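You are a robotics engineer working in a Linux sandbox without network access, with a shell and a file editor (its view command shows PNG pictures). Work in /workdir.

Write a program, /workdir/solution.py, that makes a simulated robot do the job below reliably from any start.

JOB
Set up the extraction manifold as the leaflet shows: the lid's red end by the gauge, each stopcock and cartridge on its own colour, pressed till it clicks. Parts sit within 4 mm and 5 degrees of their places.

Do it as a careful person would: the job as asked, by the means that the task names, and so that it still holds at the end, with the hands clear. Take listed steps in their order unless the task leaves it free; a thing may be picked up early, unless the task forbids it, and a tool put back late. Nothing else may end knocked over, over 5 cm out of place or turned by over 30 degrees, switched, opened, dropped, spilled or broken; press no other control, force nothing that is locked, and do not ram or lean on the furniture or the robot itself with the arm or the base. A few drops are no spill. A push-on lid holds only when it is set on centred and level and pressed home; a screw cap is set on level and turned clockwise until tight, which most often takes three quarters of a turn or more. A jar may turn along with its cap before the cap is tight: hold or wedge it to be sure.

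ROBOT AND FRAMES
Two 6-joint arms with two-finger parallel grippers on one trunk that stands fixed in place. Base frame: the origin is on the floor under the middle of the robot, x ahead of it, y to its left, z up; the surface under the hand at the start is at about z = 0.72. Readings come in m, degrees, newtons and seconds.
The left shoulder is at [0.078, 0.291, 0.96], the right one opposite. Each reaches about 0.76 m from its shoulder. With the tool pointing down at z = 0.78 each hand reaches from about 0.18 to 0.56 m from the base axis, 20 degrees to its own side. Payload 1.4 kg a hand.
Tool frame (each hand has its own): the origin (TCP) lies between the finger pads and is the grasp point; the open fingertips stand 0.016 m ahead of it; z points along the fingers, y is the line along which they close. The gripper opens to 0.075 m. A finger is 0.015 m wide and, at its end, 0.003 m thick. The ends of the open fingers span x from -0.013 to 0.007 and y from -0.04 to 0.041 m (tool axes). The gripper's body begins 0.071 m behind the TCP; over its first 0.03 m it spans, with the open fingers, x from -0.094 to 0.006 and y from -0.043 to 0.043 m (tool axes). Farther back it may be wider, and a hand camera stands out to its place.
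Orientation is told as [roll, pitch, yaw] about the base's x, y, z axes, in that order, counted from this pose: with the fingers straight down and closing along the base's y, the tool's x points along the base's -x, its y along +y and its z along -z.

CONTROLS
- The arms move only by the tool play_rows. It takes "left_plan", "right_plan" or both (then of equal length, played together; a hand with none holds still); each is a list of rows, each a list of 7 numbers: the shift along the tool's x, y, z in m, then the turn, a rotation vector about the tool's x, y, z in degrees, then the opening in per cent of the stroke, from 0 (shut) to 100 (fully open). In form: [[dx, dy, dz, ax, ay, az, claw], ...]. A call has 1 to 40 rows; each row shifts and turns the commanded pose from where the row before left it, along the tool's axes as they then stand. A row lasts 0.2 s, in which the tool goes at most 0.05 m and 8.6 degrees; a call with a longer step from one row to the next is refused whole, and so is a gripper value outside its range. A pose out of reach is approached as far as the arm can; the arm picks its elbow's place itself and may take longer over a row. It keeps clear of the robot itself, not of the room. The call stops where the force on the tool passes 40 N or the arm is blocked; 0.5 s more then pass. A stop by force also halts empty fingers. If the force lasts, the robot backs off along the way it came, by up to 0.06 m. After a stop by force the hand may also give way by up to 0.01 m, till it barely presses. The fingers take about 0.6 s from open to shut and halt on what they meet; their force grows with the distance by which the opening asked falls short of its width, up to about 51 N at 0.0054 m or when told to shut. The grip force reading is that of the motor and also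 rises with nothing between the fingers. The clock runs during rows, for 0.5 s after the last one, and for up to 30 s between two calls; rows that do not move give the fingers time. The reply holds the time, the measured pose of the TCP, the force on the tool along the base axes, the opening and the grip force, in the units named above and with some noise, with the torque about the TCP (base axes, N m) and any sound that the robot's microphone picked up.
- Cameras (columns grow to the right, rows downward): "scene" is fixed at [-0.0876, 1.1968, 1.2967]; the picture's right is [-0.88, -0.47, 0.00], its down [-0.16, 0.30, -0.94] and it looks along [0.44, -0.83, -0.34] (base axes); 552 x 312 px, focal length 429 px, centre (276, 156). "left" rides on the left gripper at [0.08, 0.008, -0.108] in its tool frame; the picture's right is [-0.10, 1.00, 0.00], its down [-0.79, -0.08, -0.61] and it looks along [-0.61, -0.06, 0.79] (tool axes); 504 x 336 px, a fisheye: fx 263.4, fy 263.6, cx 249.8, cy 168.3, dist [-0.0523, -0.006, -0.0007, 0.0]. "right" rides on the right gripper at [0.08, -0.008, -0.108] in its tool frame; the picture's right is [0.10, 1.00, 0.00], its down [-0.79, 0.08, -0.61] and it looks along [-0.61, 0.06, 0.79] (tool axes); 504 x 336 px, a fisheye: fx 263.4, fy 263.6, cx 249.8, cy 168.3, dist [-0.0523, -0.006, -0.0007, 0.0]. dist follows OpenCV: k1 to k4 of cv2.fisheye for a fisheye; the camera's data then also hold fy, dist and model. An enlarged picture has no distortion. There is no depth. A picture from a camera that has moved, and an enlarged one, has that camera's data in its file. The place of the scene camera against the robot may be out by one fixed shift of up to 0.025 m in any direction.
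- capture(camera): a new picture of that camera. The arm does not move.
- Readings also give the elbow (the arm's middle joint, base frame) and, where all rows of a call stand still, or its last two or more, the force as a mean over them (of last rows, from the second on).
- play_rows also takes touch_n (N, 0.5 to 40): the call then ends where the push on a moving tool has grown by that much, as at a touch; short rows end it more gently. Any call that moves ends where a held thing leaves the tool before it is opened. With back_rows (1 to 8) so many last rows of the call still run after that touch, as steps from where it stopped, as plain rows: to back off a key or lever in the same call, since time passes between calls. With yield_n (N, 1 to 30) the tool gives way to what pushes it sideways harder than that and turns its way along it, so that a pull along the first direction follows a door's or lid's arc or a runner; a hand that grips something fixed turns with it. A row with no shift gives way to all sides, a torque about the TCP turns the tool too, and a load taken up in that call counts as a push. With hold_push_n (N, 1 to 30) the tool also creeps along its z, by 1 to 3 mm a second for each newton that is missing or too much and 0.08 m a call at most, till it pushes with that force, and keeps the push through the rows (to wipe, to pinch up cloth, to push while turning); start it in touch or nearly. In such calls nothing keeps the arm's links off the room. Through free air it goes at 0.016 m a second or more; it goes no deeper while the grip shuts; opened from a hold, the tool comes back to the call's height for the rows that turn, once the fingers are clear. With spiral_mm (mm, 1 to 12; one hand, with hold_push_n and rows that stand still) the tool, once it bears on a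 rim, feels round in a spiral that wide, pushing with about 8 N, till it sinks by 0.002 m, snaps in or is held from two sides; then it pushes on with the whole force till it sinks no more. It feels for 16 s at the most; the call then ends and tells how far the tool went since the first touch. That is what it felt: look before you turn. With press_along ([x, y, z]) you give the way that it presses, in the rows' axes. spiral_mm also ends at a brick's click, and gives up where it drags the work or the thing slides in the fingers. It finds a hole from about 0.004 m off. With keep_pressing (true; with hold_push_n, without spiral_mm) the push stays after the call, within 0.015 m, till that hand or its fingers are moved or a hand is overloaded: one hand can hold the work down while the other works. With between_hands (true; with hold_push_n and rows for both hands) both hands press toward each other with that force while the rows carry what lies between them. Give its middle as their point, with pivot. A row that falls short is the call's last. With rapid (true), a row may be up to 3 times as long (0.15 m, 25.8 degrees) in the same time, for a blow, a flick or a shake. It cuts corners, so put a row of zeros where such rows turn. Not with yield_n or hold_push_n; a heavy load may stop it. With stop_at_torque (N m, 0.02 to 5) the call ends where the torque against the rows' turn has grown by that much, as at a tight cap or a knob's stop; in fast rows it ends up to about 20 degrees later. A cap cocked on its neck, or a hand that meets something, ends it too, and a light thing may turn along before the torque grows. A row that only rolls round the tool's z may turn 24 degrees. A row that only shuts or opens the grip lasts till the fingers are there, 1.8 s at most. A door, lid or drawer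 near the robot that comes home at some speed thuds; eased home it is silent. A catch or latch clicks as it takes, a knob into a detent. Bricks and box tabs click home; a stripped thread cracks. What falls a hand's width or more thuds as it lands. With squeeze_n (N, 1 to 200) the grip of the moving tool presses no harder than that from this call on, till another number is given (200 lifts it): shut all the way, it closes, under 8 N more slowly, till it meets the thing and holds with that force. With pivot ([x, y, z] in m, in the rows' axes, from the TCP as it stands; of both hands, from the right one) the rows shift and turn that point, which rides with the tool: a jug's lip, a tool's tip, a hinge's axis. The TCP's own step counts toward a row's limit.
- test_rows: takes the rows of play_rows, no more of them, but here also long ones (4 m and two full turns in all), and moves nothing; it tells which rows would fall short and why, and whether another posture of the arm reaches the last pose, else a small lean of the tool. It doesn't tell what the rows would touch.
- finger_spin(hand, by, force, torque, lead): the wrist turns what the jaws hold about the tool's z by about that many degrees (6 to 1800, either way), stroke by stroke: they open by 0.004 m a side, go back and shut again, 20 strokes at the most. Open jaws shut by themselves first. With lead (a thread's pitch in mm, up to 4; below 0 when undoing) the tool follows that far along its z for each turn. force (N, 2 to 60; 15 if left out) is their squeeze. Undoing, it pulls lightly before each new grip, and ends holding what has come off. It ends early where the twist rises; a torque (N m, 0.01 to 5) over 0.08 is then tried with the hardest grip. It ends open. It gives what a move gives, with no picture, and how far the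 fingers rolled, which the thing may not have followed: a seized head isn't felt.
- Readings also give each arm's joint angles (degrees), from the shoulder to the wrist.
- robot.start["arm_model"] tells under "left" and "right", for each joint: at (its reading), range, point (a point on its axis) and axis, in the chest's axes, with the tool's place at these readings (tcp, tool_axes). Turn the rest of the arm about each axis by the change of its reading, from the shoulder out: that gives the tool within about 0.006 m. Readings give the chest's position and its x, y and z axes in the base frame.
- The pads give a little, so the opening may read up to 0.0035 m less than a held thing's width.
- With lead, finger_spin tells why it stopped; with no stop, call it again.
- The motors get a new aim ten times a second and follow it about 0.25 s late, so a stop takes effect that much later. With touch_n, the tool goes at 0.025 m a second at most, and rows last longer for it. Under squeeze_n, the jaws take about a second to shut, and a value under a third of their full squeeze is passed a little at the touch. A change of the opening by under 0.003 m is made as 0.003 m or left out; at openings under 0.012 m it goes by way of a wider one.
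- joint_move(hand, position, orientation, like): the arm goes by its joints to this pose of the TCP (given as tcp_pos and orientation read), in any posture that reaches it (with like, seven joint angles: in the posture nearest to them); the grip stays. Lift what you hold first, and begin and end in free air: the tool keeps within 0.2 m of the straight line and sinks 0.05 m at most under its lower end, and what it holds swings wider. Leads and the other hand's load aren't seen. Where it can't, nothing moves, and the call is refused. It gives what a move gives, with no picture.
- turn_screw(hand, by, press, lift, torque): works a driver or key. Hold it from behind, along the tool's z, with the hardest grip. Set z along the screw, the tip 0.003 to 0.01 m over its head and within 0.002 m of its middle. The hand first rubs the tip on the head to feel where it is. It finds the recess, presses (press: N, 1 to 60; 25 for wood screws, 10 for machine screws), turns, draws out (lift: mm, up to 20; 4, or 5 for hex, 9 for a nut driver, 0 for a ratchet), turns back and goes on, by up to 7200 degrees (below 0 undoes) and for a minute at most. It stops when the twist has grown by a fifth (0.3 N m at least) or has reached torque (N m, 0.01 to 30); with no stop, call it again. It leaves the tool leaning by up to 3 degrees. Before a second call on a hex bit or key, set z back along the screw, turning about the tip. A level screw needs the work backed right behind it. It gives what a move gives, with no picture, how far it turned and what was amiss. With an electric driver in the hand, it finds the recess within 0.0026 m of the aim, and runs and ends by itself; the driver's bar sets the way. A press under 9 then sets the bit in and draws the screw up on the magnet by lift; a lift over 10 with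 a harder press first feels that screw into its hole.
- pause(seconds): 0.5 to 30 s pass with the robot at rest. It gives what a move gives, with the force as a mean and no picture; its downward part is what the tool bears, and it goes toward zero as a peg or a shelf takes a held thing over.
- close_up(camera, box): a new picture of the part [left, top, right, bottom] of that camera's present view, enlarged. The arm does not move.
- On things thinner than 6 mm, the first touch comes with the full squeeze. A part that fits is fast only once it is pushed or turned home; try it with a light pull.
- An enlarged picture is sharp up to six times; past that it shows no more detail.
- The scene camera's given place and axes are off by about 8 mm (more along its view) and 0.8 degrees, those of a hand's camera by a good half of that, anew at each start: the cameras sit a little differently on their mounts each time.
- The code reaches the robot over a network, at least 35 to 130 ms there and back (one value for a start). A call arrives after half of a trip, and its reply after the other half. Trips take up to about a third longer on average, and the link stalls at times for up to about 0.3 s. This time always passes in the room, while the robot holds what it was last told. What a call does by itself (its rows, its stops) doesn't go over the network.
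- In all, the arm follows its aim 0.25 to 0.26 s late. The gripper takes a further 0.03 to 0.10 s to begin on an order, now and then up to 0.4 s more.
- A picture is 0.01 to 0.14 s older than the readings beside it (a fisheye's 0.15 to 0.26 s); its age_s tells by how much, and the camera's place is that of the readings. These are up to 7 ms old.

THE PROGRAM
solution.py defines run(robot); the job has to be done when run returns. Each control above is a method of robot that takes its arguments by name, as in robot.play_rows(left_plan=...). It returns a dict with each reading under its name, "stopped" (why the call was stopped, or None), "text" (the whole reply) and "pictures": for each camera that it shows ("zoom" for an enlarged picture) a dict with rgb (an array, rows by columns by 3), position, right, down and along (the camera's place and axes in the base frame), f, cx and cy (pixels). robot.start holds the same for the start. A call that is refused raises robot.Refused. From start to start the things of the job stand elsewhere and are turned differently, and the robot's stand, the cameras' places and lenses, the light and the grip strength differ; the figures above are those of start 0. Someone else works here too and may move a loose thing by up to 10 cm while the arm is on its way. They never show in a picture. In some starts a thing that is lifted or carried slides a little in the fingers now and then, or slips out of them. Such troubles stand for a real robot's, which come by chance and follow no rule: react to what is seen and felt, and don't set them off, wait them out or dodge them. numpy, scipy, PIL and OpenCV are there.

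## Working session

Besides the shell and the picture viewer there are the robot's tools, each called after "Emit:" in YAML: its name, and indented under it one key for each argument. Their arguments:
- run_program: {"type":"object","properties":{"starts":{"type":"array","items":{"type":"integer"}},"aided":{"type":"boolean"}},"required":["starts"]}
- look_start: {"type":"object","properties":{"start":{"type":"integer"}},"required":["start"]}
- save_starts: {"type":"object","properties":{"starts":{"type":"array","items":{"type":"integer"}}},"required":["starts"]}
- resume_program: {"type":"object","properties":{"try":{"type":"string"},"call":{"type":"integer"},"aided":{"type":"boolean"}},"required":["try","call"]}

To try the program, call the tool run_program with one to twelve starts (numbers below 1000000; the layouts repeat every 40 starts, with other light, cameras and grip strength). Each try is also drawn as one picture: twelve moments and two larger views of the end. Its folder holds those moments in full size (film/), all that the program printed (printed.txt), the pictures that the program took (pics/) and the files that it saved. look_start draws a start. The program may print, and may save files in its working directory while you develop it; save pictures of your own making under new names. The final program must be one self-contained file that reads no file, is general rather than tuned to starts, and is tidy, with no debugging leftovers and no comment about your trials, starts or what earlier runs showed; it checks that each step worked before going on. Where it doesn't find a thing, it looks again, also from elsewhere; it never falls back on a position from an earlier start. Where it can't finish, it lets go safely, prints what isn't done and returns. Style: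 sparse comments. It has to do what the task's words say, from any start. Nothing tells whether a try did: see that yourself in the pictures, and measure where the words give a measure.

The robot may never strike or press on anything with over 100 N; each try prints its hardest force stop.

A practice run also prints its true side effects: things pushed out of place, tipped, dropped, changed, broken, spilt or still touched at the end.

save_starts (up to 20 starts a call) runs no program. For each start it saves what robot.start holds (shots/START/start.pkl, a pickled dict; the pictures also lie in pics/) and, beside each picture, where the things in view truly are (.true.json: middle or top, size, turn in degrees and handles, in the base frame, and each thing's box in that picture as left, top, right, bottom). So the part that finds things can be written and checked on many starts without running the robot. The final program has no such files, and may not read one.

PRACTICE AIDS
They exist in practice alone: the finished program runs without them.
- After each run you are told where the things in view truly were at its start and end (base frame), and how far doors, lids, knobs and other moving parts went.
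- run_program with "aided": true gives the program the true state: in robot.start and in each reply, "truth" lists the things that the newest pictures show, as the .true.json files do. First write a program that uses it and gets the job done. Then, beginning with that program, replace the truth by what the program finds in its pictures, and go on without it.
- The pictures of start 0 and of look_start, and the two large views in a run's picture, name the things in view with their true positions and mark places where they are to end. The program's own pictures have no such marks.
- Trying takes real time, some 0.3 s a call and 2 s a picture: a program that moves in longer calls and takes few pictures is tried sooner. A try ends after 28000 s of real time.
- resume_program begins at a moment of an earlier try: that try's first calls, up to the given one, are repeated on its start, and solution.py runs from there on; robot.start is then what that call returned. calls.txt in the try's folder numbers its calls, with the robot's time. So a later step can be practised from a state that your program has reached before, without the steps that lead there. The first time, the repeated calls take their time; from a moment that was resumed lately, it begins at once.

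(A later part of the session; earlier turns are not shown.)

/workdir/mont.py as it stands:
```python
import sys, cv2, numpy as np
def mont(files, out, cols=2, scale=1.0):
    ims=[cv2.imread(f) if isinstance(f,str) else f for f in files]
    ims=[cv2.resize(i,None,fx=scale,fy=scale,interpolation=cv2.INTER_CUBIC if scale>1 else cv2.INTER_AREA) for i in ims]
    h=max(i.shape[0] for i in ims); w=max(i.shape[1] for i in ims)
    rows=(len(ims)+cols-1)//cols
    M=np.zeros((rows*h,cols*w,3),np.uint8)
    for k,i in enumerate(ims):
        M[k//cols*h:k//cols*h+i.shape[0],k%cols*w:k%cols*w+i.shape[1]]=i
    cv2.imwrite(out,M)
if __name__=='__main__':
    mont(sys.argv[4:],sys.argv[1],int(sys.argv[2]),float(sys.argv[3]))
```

Emit:
run_program:
  starts: [0,2,7,10]

```text
start 0: the program ran to its end; ended at 231 s after 160 calls; force stops 0; side effects: spe vial4 is still touched; picture: runs/011_start0/film.png
truly, at the start (base frame, m): vacuum tank middle [0.518, 0.132, 0.779], turned 0.0 degrees; vial carrier middle [0.533, 0.354, 0.753], turned -98.0 degrees; collection vial middle [0.32, 0.447, 0.773], turned -79.0 degrees; collection vial middle [0.328, 0.408, 0.773], turned -79.0 degrees; collection vial middle [0.335, 0.369, 0.773], turned -79.0 degrees; collection vial middle [0.343, 0.329, 0.773], turned -79.0 degrees; collection vial middle [0.351, 0.29, 0.773], turned -79.0 degrees; collection vial middle [0.358, 0.251, 0.773], turned -79.0 degrees; manifold lid middle [0.638, -0.128, 0.736], turned 140.0 degrees; red stopcock middle [0.407, -0.112, 0.728], turned -39.0 degrees; orange stopcock middle [0.329, 0.094, 0.728], turned -88.0 degrees; yellow stopcock middle [0.386, -0.321, 0.728], turned 159.0 degrees; green stopcock middle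 [0.365, -0.105, 0.749], turned -90.0 degrees; blue stopcock middle [0.302, -0.007, 0.728], turned 24.0 degrees; purple stopcock middle [0.413, -0.228, 0.728], turned -49.0 degrees; red cartridge middle [0.468, -0.028, 0.763], turned -89.0 degrees
truly, at the end (base frame, m): vacuum tank middle [0.518, 0.132, 0.779], turned 0.0 degrees; vial carrier middle [0.529, 0.145, 0.762], turned -180.0 degrees; collection vial middle [0.32, 0.447, 0.773], turned -79.0 degrees; collection vial middle [0.328, 0.408, 0.773], turned -79.0 degrees; collection vial middle [0.336, 0.369, 0.773], turned -79.0 degrees; collection vial middle [0.343, 0.329, 0.773], turned -79.0 degrees; collection vial middle [0.479, 0.142, 0.842], turned -103.0 degrees; collection vial middle [0.44, 0.144, 0.78], turned -55.0 degrees; manifold lid middle [0.638, -0.128, 0.736], turned 140.0 degrees; red stopcock middle [0.407, -0.112, 0.728], turned -39.0 degrees; orange stopcock middle [0.329, 0.094, 0.728], turned -88.0 degrees; green stopcock middle [0.365, -0.105, 0.749], turned -90.0 degrees; blue stopcock middle [0.302, -0.007, 0.728], turned 24.0 degrees; purple stopcock middle [0.413, -0.228, 0.728], turned -49.0 degrees; red cartridge middle [0.468, -0.028, 0.763], turned -89.0 degrees; orange cartridge middle [0.498, -0.302, 0.729], turned -152.0 degrees
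EXC Failed('the vial did not go in') after [230] blocked [ 0.36 -1.14  3.06]

start 2: the program ran to its end; ended at 165 s after 113 calls; force stops 0; side effects: spe rack is still touched; picture: runs/011_start2/film.png
truly, at the start (base frame, m): vacuum tank middle [0.429, 0.156, 0.779], turned 175.0 degrees; vial carrier middle [0.544, 0.439, 0.753], turned 88.0 degrees; collection vial middle [0.347, 0.463, 0.773], turned -59.0 degrees; collection vial middle [0.367, 0.428, 0.773], turned -59.0 degrees; collection vial middle [0.387, 0.394, 0.773], turned -59.0 degrees; collection vial middle [0.408, 0.36, 0.773], turned -59.0 degrees; collection vial middle [0.428, 0.325, 0.773], turned -59.0 degrees; collection vial middle [0.449, 0.291, 0.773], turned -59.0 degrees; manifold lid middle [0.64, -0.184, 0.736], turned -168.0 degrees; red stopcock middle [0.365, -0.145, 0.749], turned -90.0 degrees; orange stopcock middle [0.308, 0.046, 0.728], turned -74.0 degrees; yellow stopcock middle [0.334, -0.31, 0.728], turned 29.0 degrees; green stopcock middle [0.297, -0.037, 0.728], turned 64.0 degrees; blue stopcock middle [0.365, -0.065, 0.749], turned -90.0 degrees; purple stopcock middle [0.316, -0.223, 0.728], turned -61.0 degrees; red cartridge middle [0.474, -0.084, 0.763], turned -93.0 degrees
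truly, at the end (base frame, m): vacuum tank middle [0.429, 0.156, 0.779], turned 175.0 degrees; vial carrier middle [0.417, 0.144, 0.867], turned -5.0 degrees; collection vial middle [0.347, 0.463, 0.773], turned -59.0 degrees; collection vial middle [0.367, 0.428, 0.773], turned -59.0 degrees; collection vial middle [0.387, 0.394, 0.773], turned -59.0 degrees; collection vial middle [0.408, 0.36, 0.773], turned -59.0 degrees; collection vial middle [0.428, 0.325, 0.773], turned -59.0 degrees; collection vial middle [0.449, 0.291, 0.773], turned -59.0 degrees; manifold lid middle [0.64, -0.184, 0.736], turned -168.0 degrees; red stopcock middle [0.365, -0.145, 0.749], turned -90.0 degrees; orange stopcock middle [0.308, 0.046, 0.728], turned -74.0 degrees; yellow stopcock middle [0.334, -0.31, 0.728], turned 29.0 degrees; green stopcock middle [0.297, -0.037, 0.728], turned 64.0 degrees; blue stopcock middle [0.365, -0.065, 0.749], turned -90.0 degrees; purple stopcock middle [0.316, -0.223, 0.728], turned -61.0 degrees; red cartridge middle [0.474, -0.084, 0.763], turned -93.0 degrees
EXC Failed('the carrier did not go in') after [164] blocked [-1.1  -3.36  3.45]

start 7: the program ran to its end; ended at 346 s after 218 calls; force stops 0; side effects: spe cartridge green is still touched; picture: runs/011_start7/film.png
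truly, at the start (base frame, m): vacuum tank middle [0.448, 0.201, 0.779], turned 1.0 degrees; vial carrier middle [0.564, 0.427, 0.753], turned -96.0 degrees; collection vial middle [0.426, 0.541, 0.773], turned -92.0 degrees; collection vial middle [0.424, 0.501, 0.773], turned -92.0 degrees; collection vial middle [0.423, 0.462, 0.773], turned -92.0 degrees; collection vial middle [0.421, 0.422, 0.773], turned -92.0 degrees; collection vial middle [0.419, 0.382, 0.773], turned -92.0 degrees; collection vial middle [0.417, 0.342, 0.773], turned -92.0 degrees; manifold lid middle [0.652, -0.129, 0.736], turned -155.0 degrees; red stopcock middle [0.294, -0.15, 0.728], turned -27.0 degrees; orange stopcock middle [0.403, 0.041, 0.726], turned -46.0 degrees; yellow stopcock middle [0.336, -0.248, 0.726], turned -126.0 degrees; green stopcock middle [0.365, -0.105, 0.749], turned -90.0 degrees; blue stopcock middle [0.505, 0.046, 0.728], turned 44.0 degrees; purple stopcock middle [0.365, -0.185, 0.749], turned -90.0 degrees; red cartridge middle [0.48, -0.052, 0.763], turned -90.0 degrees
truly, at the end (base frame, m): vacuum tank middle [0.448, 0.201, 0.779], turned 1.0 degrees; vial carrier middle [0.564, 0.427, 0.753], turned -96.0 degrees; collection vial middle [0.426, 0.541, 0.773], turned -92.0 degrees; collection vial middle [0.424, 0.501, 0.773], turned -92.0 degrees; collection vial middle [0.423, 0.462, 0.773], turned -92.0 degrees; collection vial middle [0.421, 0.422, 0.773], turned -92.0 degrees; collection vial middle [0.419, 0.382, 0.773], turned -92.0 degrees; collection vial middle [0.417, 0.342, 0.773], turned -92.0 degrees; manifold lid middle [0.457, 0.212, 0.846], turned 1.0 degrees; red stopcock middle [0.294, -0.15, 0.728], turned -27.0 degrees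; orange stopcock middle [0.403, 0.041, 0.726], turned -46.0 degrees; yellow stopcock middle [0.336, -0.248, 0.726], turned -126.0 degrees; green stopcock middle [0.472, 0.213, 0.874], turned -98.0 degrees; blue stopcock middle [0.505, 0.046, 0.728], turned 44.0 degrees; purple stopcock middle [0.366, -0.185, 0.749], turned -90.0 degrees; red cartridge middle [0.48, -0.052, 0.763], turned -90.0 degrees
EXC Failed('the cartridge did not go in') after [345] blocked [ 5.41  0.88 -1.17]

start 10: the program ran to its end; ended at 360 s after 228 calls; force stops 0; side effects: spe cartridge blue is still touched; picture: runs/011_start10/film.png
truly, at the start (base frame, m): vacuum tank middle [0.452, 0.254, 0.779], turned -173.0 degrees; vial carrier middle [0.536, 0.53, 0.753], turned -89.0 degrees; collection vial middle [0.419, 0.634, 0.773], turned -99.0 degrees; collection vial middle [0.413, 0.594, 0.773], turned -99.0 degrees; collection vial middle [0.406, 0.555, 0.773], turned -99.0 degrees; collection vial middle [0.4, 0.515, 0.773], turned -99.0 degrees; collection vial middle [0.394, 0.476, 0.773], turned -99.0 degrees; collection vial middle [0.387, 0.437, 0.773], turned -99.0 degrees; manifold lid middle [0.623, -0.095, 0.736], turned -53.0 degrees; red stopcock middle [0.305, -0.075, 0.728], turned 143.0 degrees; orange stopcock middle [0.301, 0.115, 0.728], turned 28.0 degrees; yellow stopcock middle [0.311, -0.152, 0.728], turned -149.0 degrees; green stopcock middle [0.311, -0.005, 0.728], turned 26.0 degrees; blue stopcock middle [0.365, 0.035, 0.749], turned -90.0 degrees; purple stopcock middle [0.328, -0.077, 0.728], turned 153.0 degrees; red cartridge middle [0.463, 0.015, 0.763], turned -90.0 degrees
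truly, at the end (base frame, m): vacuum tank middle [0.452, 0.254, 0.779], turned -173.0 degrees; vial carrier middle [0.536, 0.53, 0.753], turned -89.0 degrees; collection vial middle [0.419, 0.634, 0.773], turned -99.0 degrees; collection vial middle [0.413, 0.594, 0.773], turned -99.0 degrees; collection vial middle [0.406, 0.555, 0.773], turned -99.0 degrees; collection vial middle [0.4, 0.515, 0.773], turned -99.0 degrees; collection vial middle [0.394, 0.476, 0.773], turned -99.0 degrees; collection vial middle [0.387, 0.437, 0.773], turned -99.0 degrees; manifold lid middle [0.437, 0.241, 0.85], turned -173.0 degrees; red stopcock middle [0.305, -0.075, 0.728], turned 143.0 degrees; orange stopcock middle [0.301, 0.115, 0.728], turned 28.0 degrees; yellow stopcock middle [0.311, -0.152, 0.728], turned -149.0 degrees; green stopcock middle [0.311, -0.005, 0.728], turned 26.0 degrees; blue stopcock middle [0.385, 0.237, 0.88], turned -172.0 degrees; purple stopcock middle [0.328, -0.077, 0.728], turned 153.0 degrees; red cartridge middle [0.463, 0.015, 0.763], turned -90.0 degrees
EXC Failed('the cartridge did not go in') after [360] blocked [ 0.49 -0.03 -1.95]
```

```bash
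cd /workdir; grep -v "arrived\|travel\|watch" runs/011_start7/log.txt | sed 's/ sd \[[^]]*\]//; s/  */ /g' | cut -c1-140 | head -150
```

```text
[39] things 24
[39] CHECKPOINT survey call 33
[39] leg right 5.017 40 [ 8.41 -0. 33.29] 0 0.028 [0.39 0.22 0.84]
[58] fit1 spot lid q0.84 n250 [0.9 1.34 1.65] [0.01 0.04 0.02]
[58] leg right 4.835 40 [ 8.41 -0. 33.29] 0 0.028 [0.39 0.22 0.84]
[65] settle 2 [-2.28 -0.22 -3.36] [ 0.04 -0.03 0.75 -0.47 -0.04 -0.12]
[69] settle 1 [-1.14 -0.19 -1.11] [ 0.06 -0.05 0.28 -0.07 0.15 -0.02]
[71] shut 0.0277 58.6 [ 2.12 -0.09 -0.18]
[73] weight 4.183 [-0.02 -1.14 0.07 -0.86 0.11 0.05] [-0.49 -0.06 -7.33]
[73] fit2 hold lid q0.73 n341 [-0.6 -0.15 0.65] [ 0.36 0.15 -0.17]
[73] seat 0.5281 -120 0
[84] fit3 sight lid q0.42 n906 [0.01 0.24 0.08] [ 0.55 -0.68 0.32] shift [ 3.56 -2.9 ]
[84] fit3 sight tank q0.20 n223 [-1.28 1.73 0.67] [-0. -0.09 0.13]
[90] settle 2 [ 5.24 -5.56 0.69] [-0.6 -0.27 0.22 0.34 0.15 -0.49]
[92] entered 0 [ 3.05 -1.02 4.97] [4.93 2.96 5.28]
[93] press 0 [ 3.05 -0.69 4.99] [3.98 2.36 5.3 ]
[95] press 4 [ 2.37 -1.43 3.42] [2.36 0.35 7.02]
[96] eased [ 2.43 -1.13 3.75] [-3.32 -7.4 3.86]
[101] fit4 after lid q0.75 n315 [ 2.74 -1.15 4.2 ] [ 0.02 0.07 -0.4 ]
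[101] leg left 0.6628 -0 [-1.75 0. 33.5 ] 0 0.028 [0.44 0.23 0.83]
[115] fit5 spot lid q0.83 n285 [ 0.04 2.92 -3.24] [ 0.04 0.01 -0.26]
[115] leg left 0.5483 -0 [-1.75 0. 33.5 ] 0 0.028 [0.44 0.23 0.83]
[120] settle 2 [-0.59 -0.51 -0.54] [ 0.01 0.06 0.01 0.1 -0.2 -0.26]
[124] settle 1 [-0.37 -0.06 -1.48] [ 0.03 0.15 0.16 -0.25 -0.02 0.31]
[126] shut 0.0277 57.3 [-0.15 0. 1.49]
[128] weight 4.193 [ 0.09 -0.57 -0.48 0.35 0.23 0.31] [-0.91 -0.44 -7.4 ]
[128] fit6 hold lid q0.77 n270 [ 0.07 -0.24 0.08] [ 0.33 0.31 -0.24]
[128] seat 0.03387 0 0
[141] fit7 sight lid q0.68 n819 [ 0.17 -0.03 -0.12] [ 0.6 -0.14 -0.01] shift [2.08 1.96]
[141] fit7 sight tank q0.38 n168 [-1.21 -2.07 1.39] [-0.05 0.05 0.04]
[146] settle 2 [ 0.65 1.51 -0.22] [ 0.03 0.02 -0.01 -0.08 0.49 -0.2 ]
[146] fit8 sight lid q0.56 n827 [-0.09 0.04 -0.02] [-0.49 0.14 0.06] shift [ 6.25 -3.17]
[146] fit8 sight tank q0.34 n171 [-0.47 -0.29 0.94] [0.04 0.1 0.09]
[146] miss [ 0.9 1.74 12.81] [-0.05 -0.11 -0.26]
[150] settle 2 [-2.07 0.74 -2.38] [-0.03 0.41 -0.01 0.28 -0.05 -0.39]
[152] entered 0 [-0.47 1.86 -7.48] [ 0.69 0.32 -1.58]
[154] press 0 [ 0.17 1.58 -0.32] [4.94 0.26 2.24]
[155] press 4 [ 0.16 1.27 -0.2 ] [6.41 0.68 1.16]
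[157] eased [0.03 1.25 0.29] [ 9.2 -0.24 0.83]
[160] fit9 after lid q0.85 n295 [-0.11 1.78 0.49] [0.01 0.01 0.13]
[160] CHECKPOINT lid call 94
[160] == stopcock 3
[160] leg left 0.4728 15 [-7.57 -1. 45.11] 0 0.013 [0.46 0.23 0.85]
[174] fit10 spot stopcock q0.79 n248 [-1.47 2.12 0.06] [ 0.1 0.46 -3.69]
[174] leg left 0.3694 15 [-7.37 -1.98 45.11] 0 0.013 [0.46 0.23 0.85]
[180] settle 2 [2.92 0.23 1.72] [-0.21 -0.11 -0.17 -0.07 0.26 0.14]
[184] settle 1 [ 0.77 0.73 -1.18] [-0.09 0.23 -0.17 0.07 0.14 0.23]
[186] shut 0.0112 57.9 [0.76 0.18 1.23]
[188] weight 0.386 [ 0.08 -0.27 0.24 -0.21 0.15 0.19] [-0.92 0.91 -3.29]
[188] fit11 hold stopcock q0.58 n129 [ 0.54 -1.04 -0.12] [-1.44 1.55 92.58]
[188] seat 0.2173 0 0
[200] fit12 sight stopcock q0.24 n207 [0.01 0.06 0.06] [ 0.02 -0.01 -0.79] shift [-3.91 2. ]
[200] fit12 sight lid q0.42 n1247 [ 2.12 -0.73 -0.09] [0.11 0.01 0.37]
[203] settle 1 [-0.04 -0.04 -0.14] [-0. 0.08 -0.09 0.06 -0.01 0.17]
[203] fit13 sight stopcock q0.24 n213 [ 0.04 -0.09 -0.11] [0.04 0.02 1.7 ] shift [-3.54 0.04]
[203] fit13 sight lid q0.31 n1189 [-1.29 -0.39 -0.21] [-0.06 0.06 -0.14]
[203] miss [ 1.24 0.39 14.09] [0.05 0.02 0.31]
[207] settle 2 [ 0.83 0.5 -0.13] [-0.01 -0.09 0.17 -0.3 0.15 -0.02]
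[209] entered 0 [ 1.25 0.64 -0.94] [3.26 0.29 7.73]
[209] fit14 sight stopcock q0.22 n211 [ 0.1 -0.22 -0.25] [ 0.1 -0.13 0.96] shift [-3.2 -0.37]
[209] fit14 sight lid q0.28 n1162 [-0.47 0.55 -1.1 ] [0.05 0.12 0.26]
[209] blocked [ 1.25 0.64 -0.94]
[214] settle 2 [-0.08 0.91 1.08] [-0.01 0.15 -0.48 0.48 0.25 0.35]
[214] fit15 sight stopcock q0.22 n214 [ 0.04 -0.04 -0.08] [ 0.1 -0.07 -0.21] shift [ 1.5 -5.49]
[214] fit15 sight lid q0.35 n1188 [-0.91 0.99 -0.1 ] [ 0.21 0.06 -0.08]
[214] miss [ 0.82 -0.03 15.2 ] [0.05 0.11 0.45]
[216] settle 1 [0.41 0.29 0.13] [ 0.05 -0.05 0.04 -0.1 0.18 -0.03]
[218] entered 1 [ 0.15 0.01 -7.28] [-0.09 0.1 2.05]
[220] press 0 [ 0.34 -0.19 0.68] [-0.92 0.89 3.71]
[221] press 6 [ 0.6 0.71 -0.85] [ 1.13 -0.17 10.33]
[223] press 12 [ 0.06 0.19 -1.08] [ 4.54 -1.28 11.29]
[224] SAYS heard: snap
[224] press 18 [-0.53 0.23 -4.27] [-4.23 1.57 15.5 ]
[226] press 24 [-1.31 0.32 -4.95] [ 3.34 0.24 20.02]
[228] press 30 [-1.79 0.99 -5.84] [-2.44 0.28 20.43]
[229] eased [ 0.49 -0.07 0.47] [-2.94 0.21 -3.99]
[233] fit16 after stopcock q0.56 n233 [0.43 0.29 0.54] [ -0.76 0.65 -98.81]
[233] CHECKPOINT stopcock call 140
[233] == cartridge 3
[233] leg right 4.39 -42 [ 7.59 0. 51.51] 0 0.015 [0.29 0.1 0.73]
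[240] fit17 spot cartridge q0.50 n358 [ 4.39 -0.43 1.13] [-34.54 -19.89 1.41]
[240] leg right 4.216 -42 [ 6.02 -4.62 51.51] 0 0.015 [0.29 0.1 0.73]
[243] settle 0 [ 0.87 -0.2 0.52] [ 0.01 -0.03 0.03 -0.27 0.08 -0. ]
[247] settle 1 [2.02 0.95 0.19] [ 0.06 0.27 -0.17 -0.53 -0.22 -0.1 ]
[249] shut 0.0137 58.5 [-0.58 -0.43 0.87]
[251] weight 0.6107 [ 0.03 -0.33 0.28 -0.44 -0.09 0.32] [ 2.79 0.86 -3.53]
[251] fit18 hold cartridge q0.88 n188 [-1.73 -0.81 0.75] [-0.5 0.9 0.6]
[251] seat 0.07075 176.2 0
[263] settle 2 [-0.26 -0.86 -1.55] [ 0.09 0.12 0.22 -0.31 0.34 0.15]
[264] entered 0 [0.78 1.26 3.05] [-4.12 -4.68 6.56]
[266] press 0 [0.99 1.88 3.28] [-3.96 -3.85 6.14]
[268] press 4 [0.71 0.84 2.18] [-1.32 0. 10.59]
[269] eased [0.34 2.65 3.56] [-3.14 -4.5 5.73]
[273] fit19 after cartridge q0.13 n287 [-2.18 9.41 -1.12] [ -0.98 -35.39 2.23]
[273] leg left 0.6132 62 [ 8.85 -6.79 31.4 ] 0 0.015 [0.46 0.23 0.89]
[284] fit20 spot cartridge q0.67 n264 [-1.23 3.93 0.05] [ 0.33 11.97 -0.64]
[284] leg left 0.4772 62 [10.3 -4.27 31.4 ] 0 0.015 [0.46 0.23 0.89]
[290] settle 2 [-0.06 -0.08 -0.35] [-0.11 0.08 -0.13 0.07 -0.22 0.09]
[292] settle 0 [0.32 1.11 0.13] [-0.13 -0.09 0.19 -0.09 0.1 0.17]
[294] shut 0.014 58.3 [1.25 0.34 0.52]
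[296] weight 0.2875 [ 0.08 -0.17 0.04 0.23 -0.08 -0.12] [ 2.35 -3.32 -2.55]
[296] fit21 hold cartridge q0.82 n104 [0.19 0.03 1.04] [ 1.04 -0.14 -0.49]
[296] seat 0.02756 -172.5 0
[308] fit22 sight cartridge q0.35 n247 [0.44 0.06 0.1 ] [-0.47 2.52 0.02] shift [2.02 3.53]
[308] fit22 sight stopcock q0.26 n197 [-0.2 -0.09 -0.6 ] [-0.02 0.01 -0.02]
[313] settle 2 [-0.63 0.81 -1.99] [-0.2 0.18 0.24 -0.26 -0.24 -0.05]
[313] fit23 sight cartridge q0.26 n282 [ 0.55 -0.56 -0.02] [ 0.79 -0.71 -0.07] shift [-0.89 3.6 ]
[313] fit23 sight stopcock q0.22 n187 [-0.76 0.58 -0.59] [-0.01 0.01 0. ]
[313] miss [-0.63 0.81 12.01] [-0.03 0.17 -0.04]
[317] settle 2 [-0.09 1.34 -0.2 ] [-0.15 -0.03 -0.15 0.4 0.06 -0.06]
[319] entered 0 [ 3.87 1.59 -0.29] [-0.64 0.1 3.73]
[319] fit24 sight cartridge q0.22 n286 [ 0.32 -0.73 -0.04] [ 1.51 0.11 -0.08] shift [-1.71 3.56]
[319] fit24 sight stopcock q0.28 n193 [-0.42 0.76 -0.34] [-0.01 0.01 0. ]
[319] blocked [ 3.87 1.59 -0.29]
[324] settle 2 [-0.2 0.02 0.02] [-0.06 -0.05 0.05 -0. -0.23 -0.26]
[324] fit25 sight cartridge q0.21 n285 [-0.15 -0.21 -0.03] [ 0.39 -0.62 -0.04] shift [-1.35 3.13]
[324] fit25 sight stopcock q0.22 n192 [-0.74 -0.49 -0.48] [-0.01 0.01 0. ]
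[324] miss [-0.2 0.02 14.02] [ 0.13 -0.04 -0.25]
[324] settle 0 [-0.2 0.02 0.02] [-0.06 -0.05 0.05 -0. -0.23 -0.26]
[327] entered 1 [ 4.46 0.52 -0.09] [-0.66 0.13 4.02]
[327] fit26 sight cartridge q0.22 n287 [ 0.47 -0.12 0.01] [0.22 0.73 0.01] shift [-0.34 1.83]
[327] fit26 sight stopcock q0.28 n197 [-0.42 0.37 -0.16] [-0.01 0.01 0. ]
[327] blocked [ 4.46 0.52 -0.09]
[332] settle 2 [0.2 0.8 0.28] [-0.05 -0.04 -0.05 0.1 0.16 0.04]
[332] fit27 sight cartridge q0.26 n285 [ 0.59 -0.2 -0.01] [ 0.03 -0.53 -0.03] shift [-0.05 3.02]
[332] fit27 sight stopcock q0.25 n199 [-0.03 -0.55 -0.07] [ 0.01 0.02 -0. ]
[332] miss [ 0.2 0.8 14.28] [0.03 0. 0.21]
[333] settle 1 [-0.23 0.42 0.3 ] [-0.18 -0.11 -0.04 0.21 -0.22 0.14]
[335] entered 2 [ 3.89 0.46 -0.14] [-0.63 0.15 4.17]
[335] fit28 sight cartridge q0.19 n277 [ 0.42 -0.27 0. ] [ 0.06 -1.17 -0.03] shift [-1.42 2.09]
[335] fit28 sight stopcock q0.26 n198 [-0.92 0.79 -0.2 ] [-0.03 0.01 0. ]
[335] blocked [ 3.89 0.46 -0.14]
[341] settle 2 [-1. 1.11 -1.3 ] [-0.07 -0.04 0.11 0.21 0.07 -0.14]
[341] fit29 sight cartridge q0.19 n284 [ 0.81 -0.35 -0.84] [-0.03 -1.74 -0.05] shift [1.77 2.35]
[341] fit29 sight stopcock q0.23 n198 [-0.68 -0.31 0.16] [-0.02 0.03 -0. ]
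[341] miss [-1. 1.11 12.7 ] [0.2 0.25 0.08]
[344] settle 2 [ 0.38 0.46 -0.1 ] [-0.06 0.08 0.08 -0.28 0.07 0.14]
[345] entered 3 [ 5.41 0.88 -1.17] [0.92 0.19 3.57]
[345] fit30 sight cartridge q0.18 n283 [ 0.74 -0.48 -0.84] [ 0.41 -1.44 -0.06] shift [0.7 2.79]
[345] fit30 sight stopcock q0.26 n215 [-1. -0.15 0.14] [-0.04 -0.01 0. ]
[345] blocked [ 5.41 0.88 -1.17]
Traceback (most recent call last):
 File "solution.py", line 2114, in dev_run
 steps(job)
 ~~~~~^^^^^
 File "solution.py", line 2132, in steps
 job.put_part("cartridge", c)
 ~~~~~~~~~~~~^^^^^^^^^^^^^^^^
 File "solution.py", line 1984, in put_part
 self.move(part, [goal], relays)
```

```bash
cd /workdir; d=runs/011_start7; python3 mont.py v/a.png 4 0.75 $d/f010*.jpg $d/f011*.jpg $d/f015*.jpg $d/f016*.jpg $d/f017*.jpg $d/f019*.jpg $d/f021*.jpg $d/f025*.jpg $d/f008*.jpg
```

```text
(no output)
```

View /workdir/v/a.png

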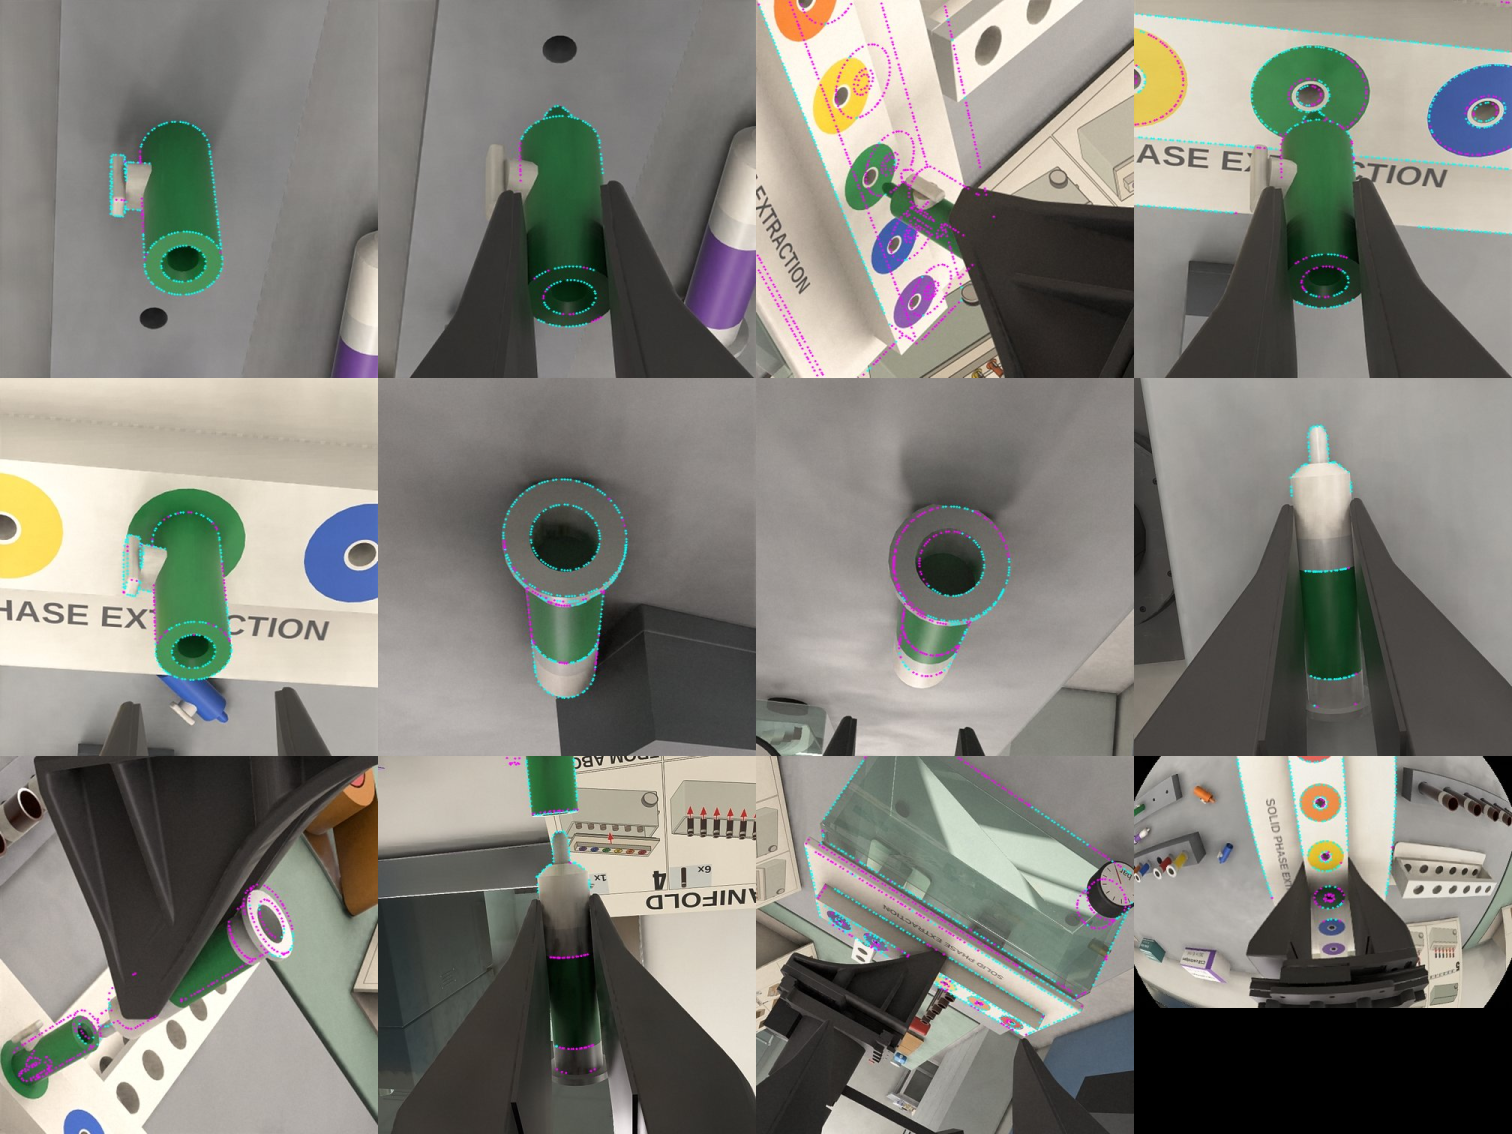

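```bash
cd /workdir; wc -l src/*.py
```

```text
  198 src/10_base.py
  210 src/20_arm.py
  213 src/30_view.py
  147 src/35_shapes.py
   48 src/36_models.py
  149 src/40_fit.py
  175 src/50_find.py
  168 src/60_space.py
  129 src/62_grips.py
   78 src/64_routes.py
  118 src/70_bench.py
  112 src/72_eyes.py
  163 src/75_hands.py
   54 src/80_job.py
  132 src/90_dev.py
 2094 total
```

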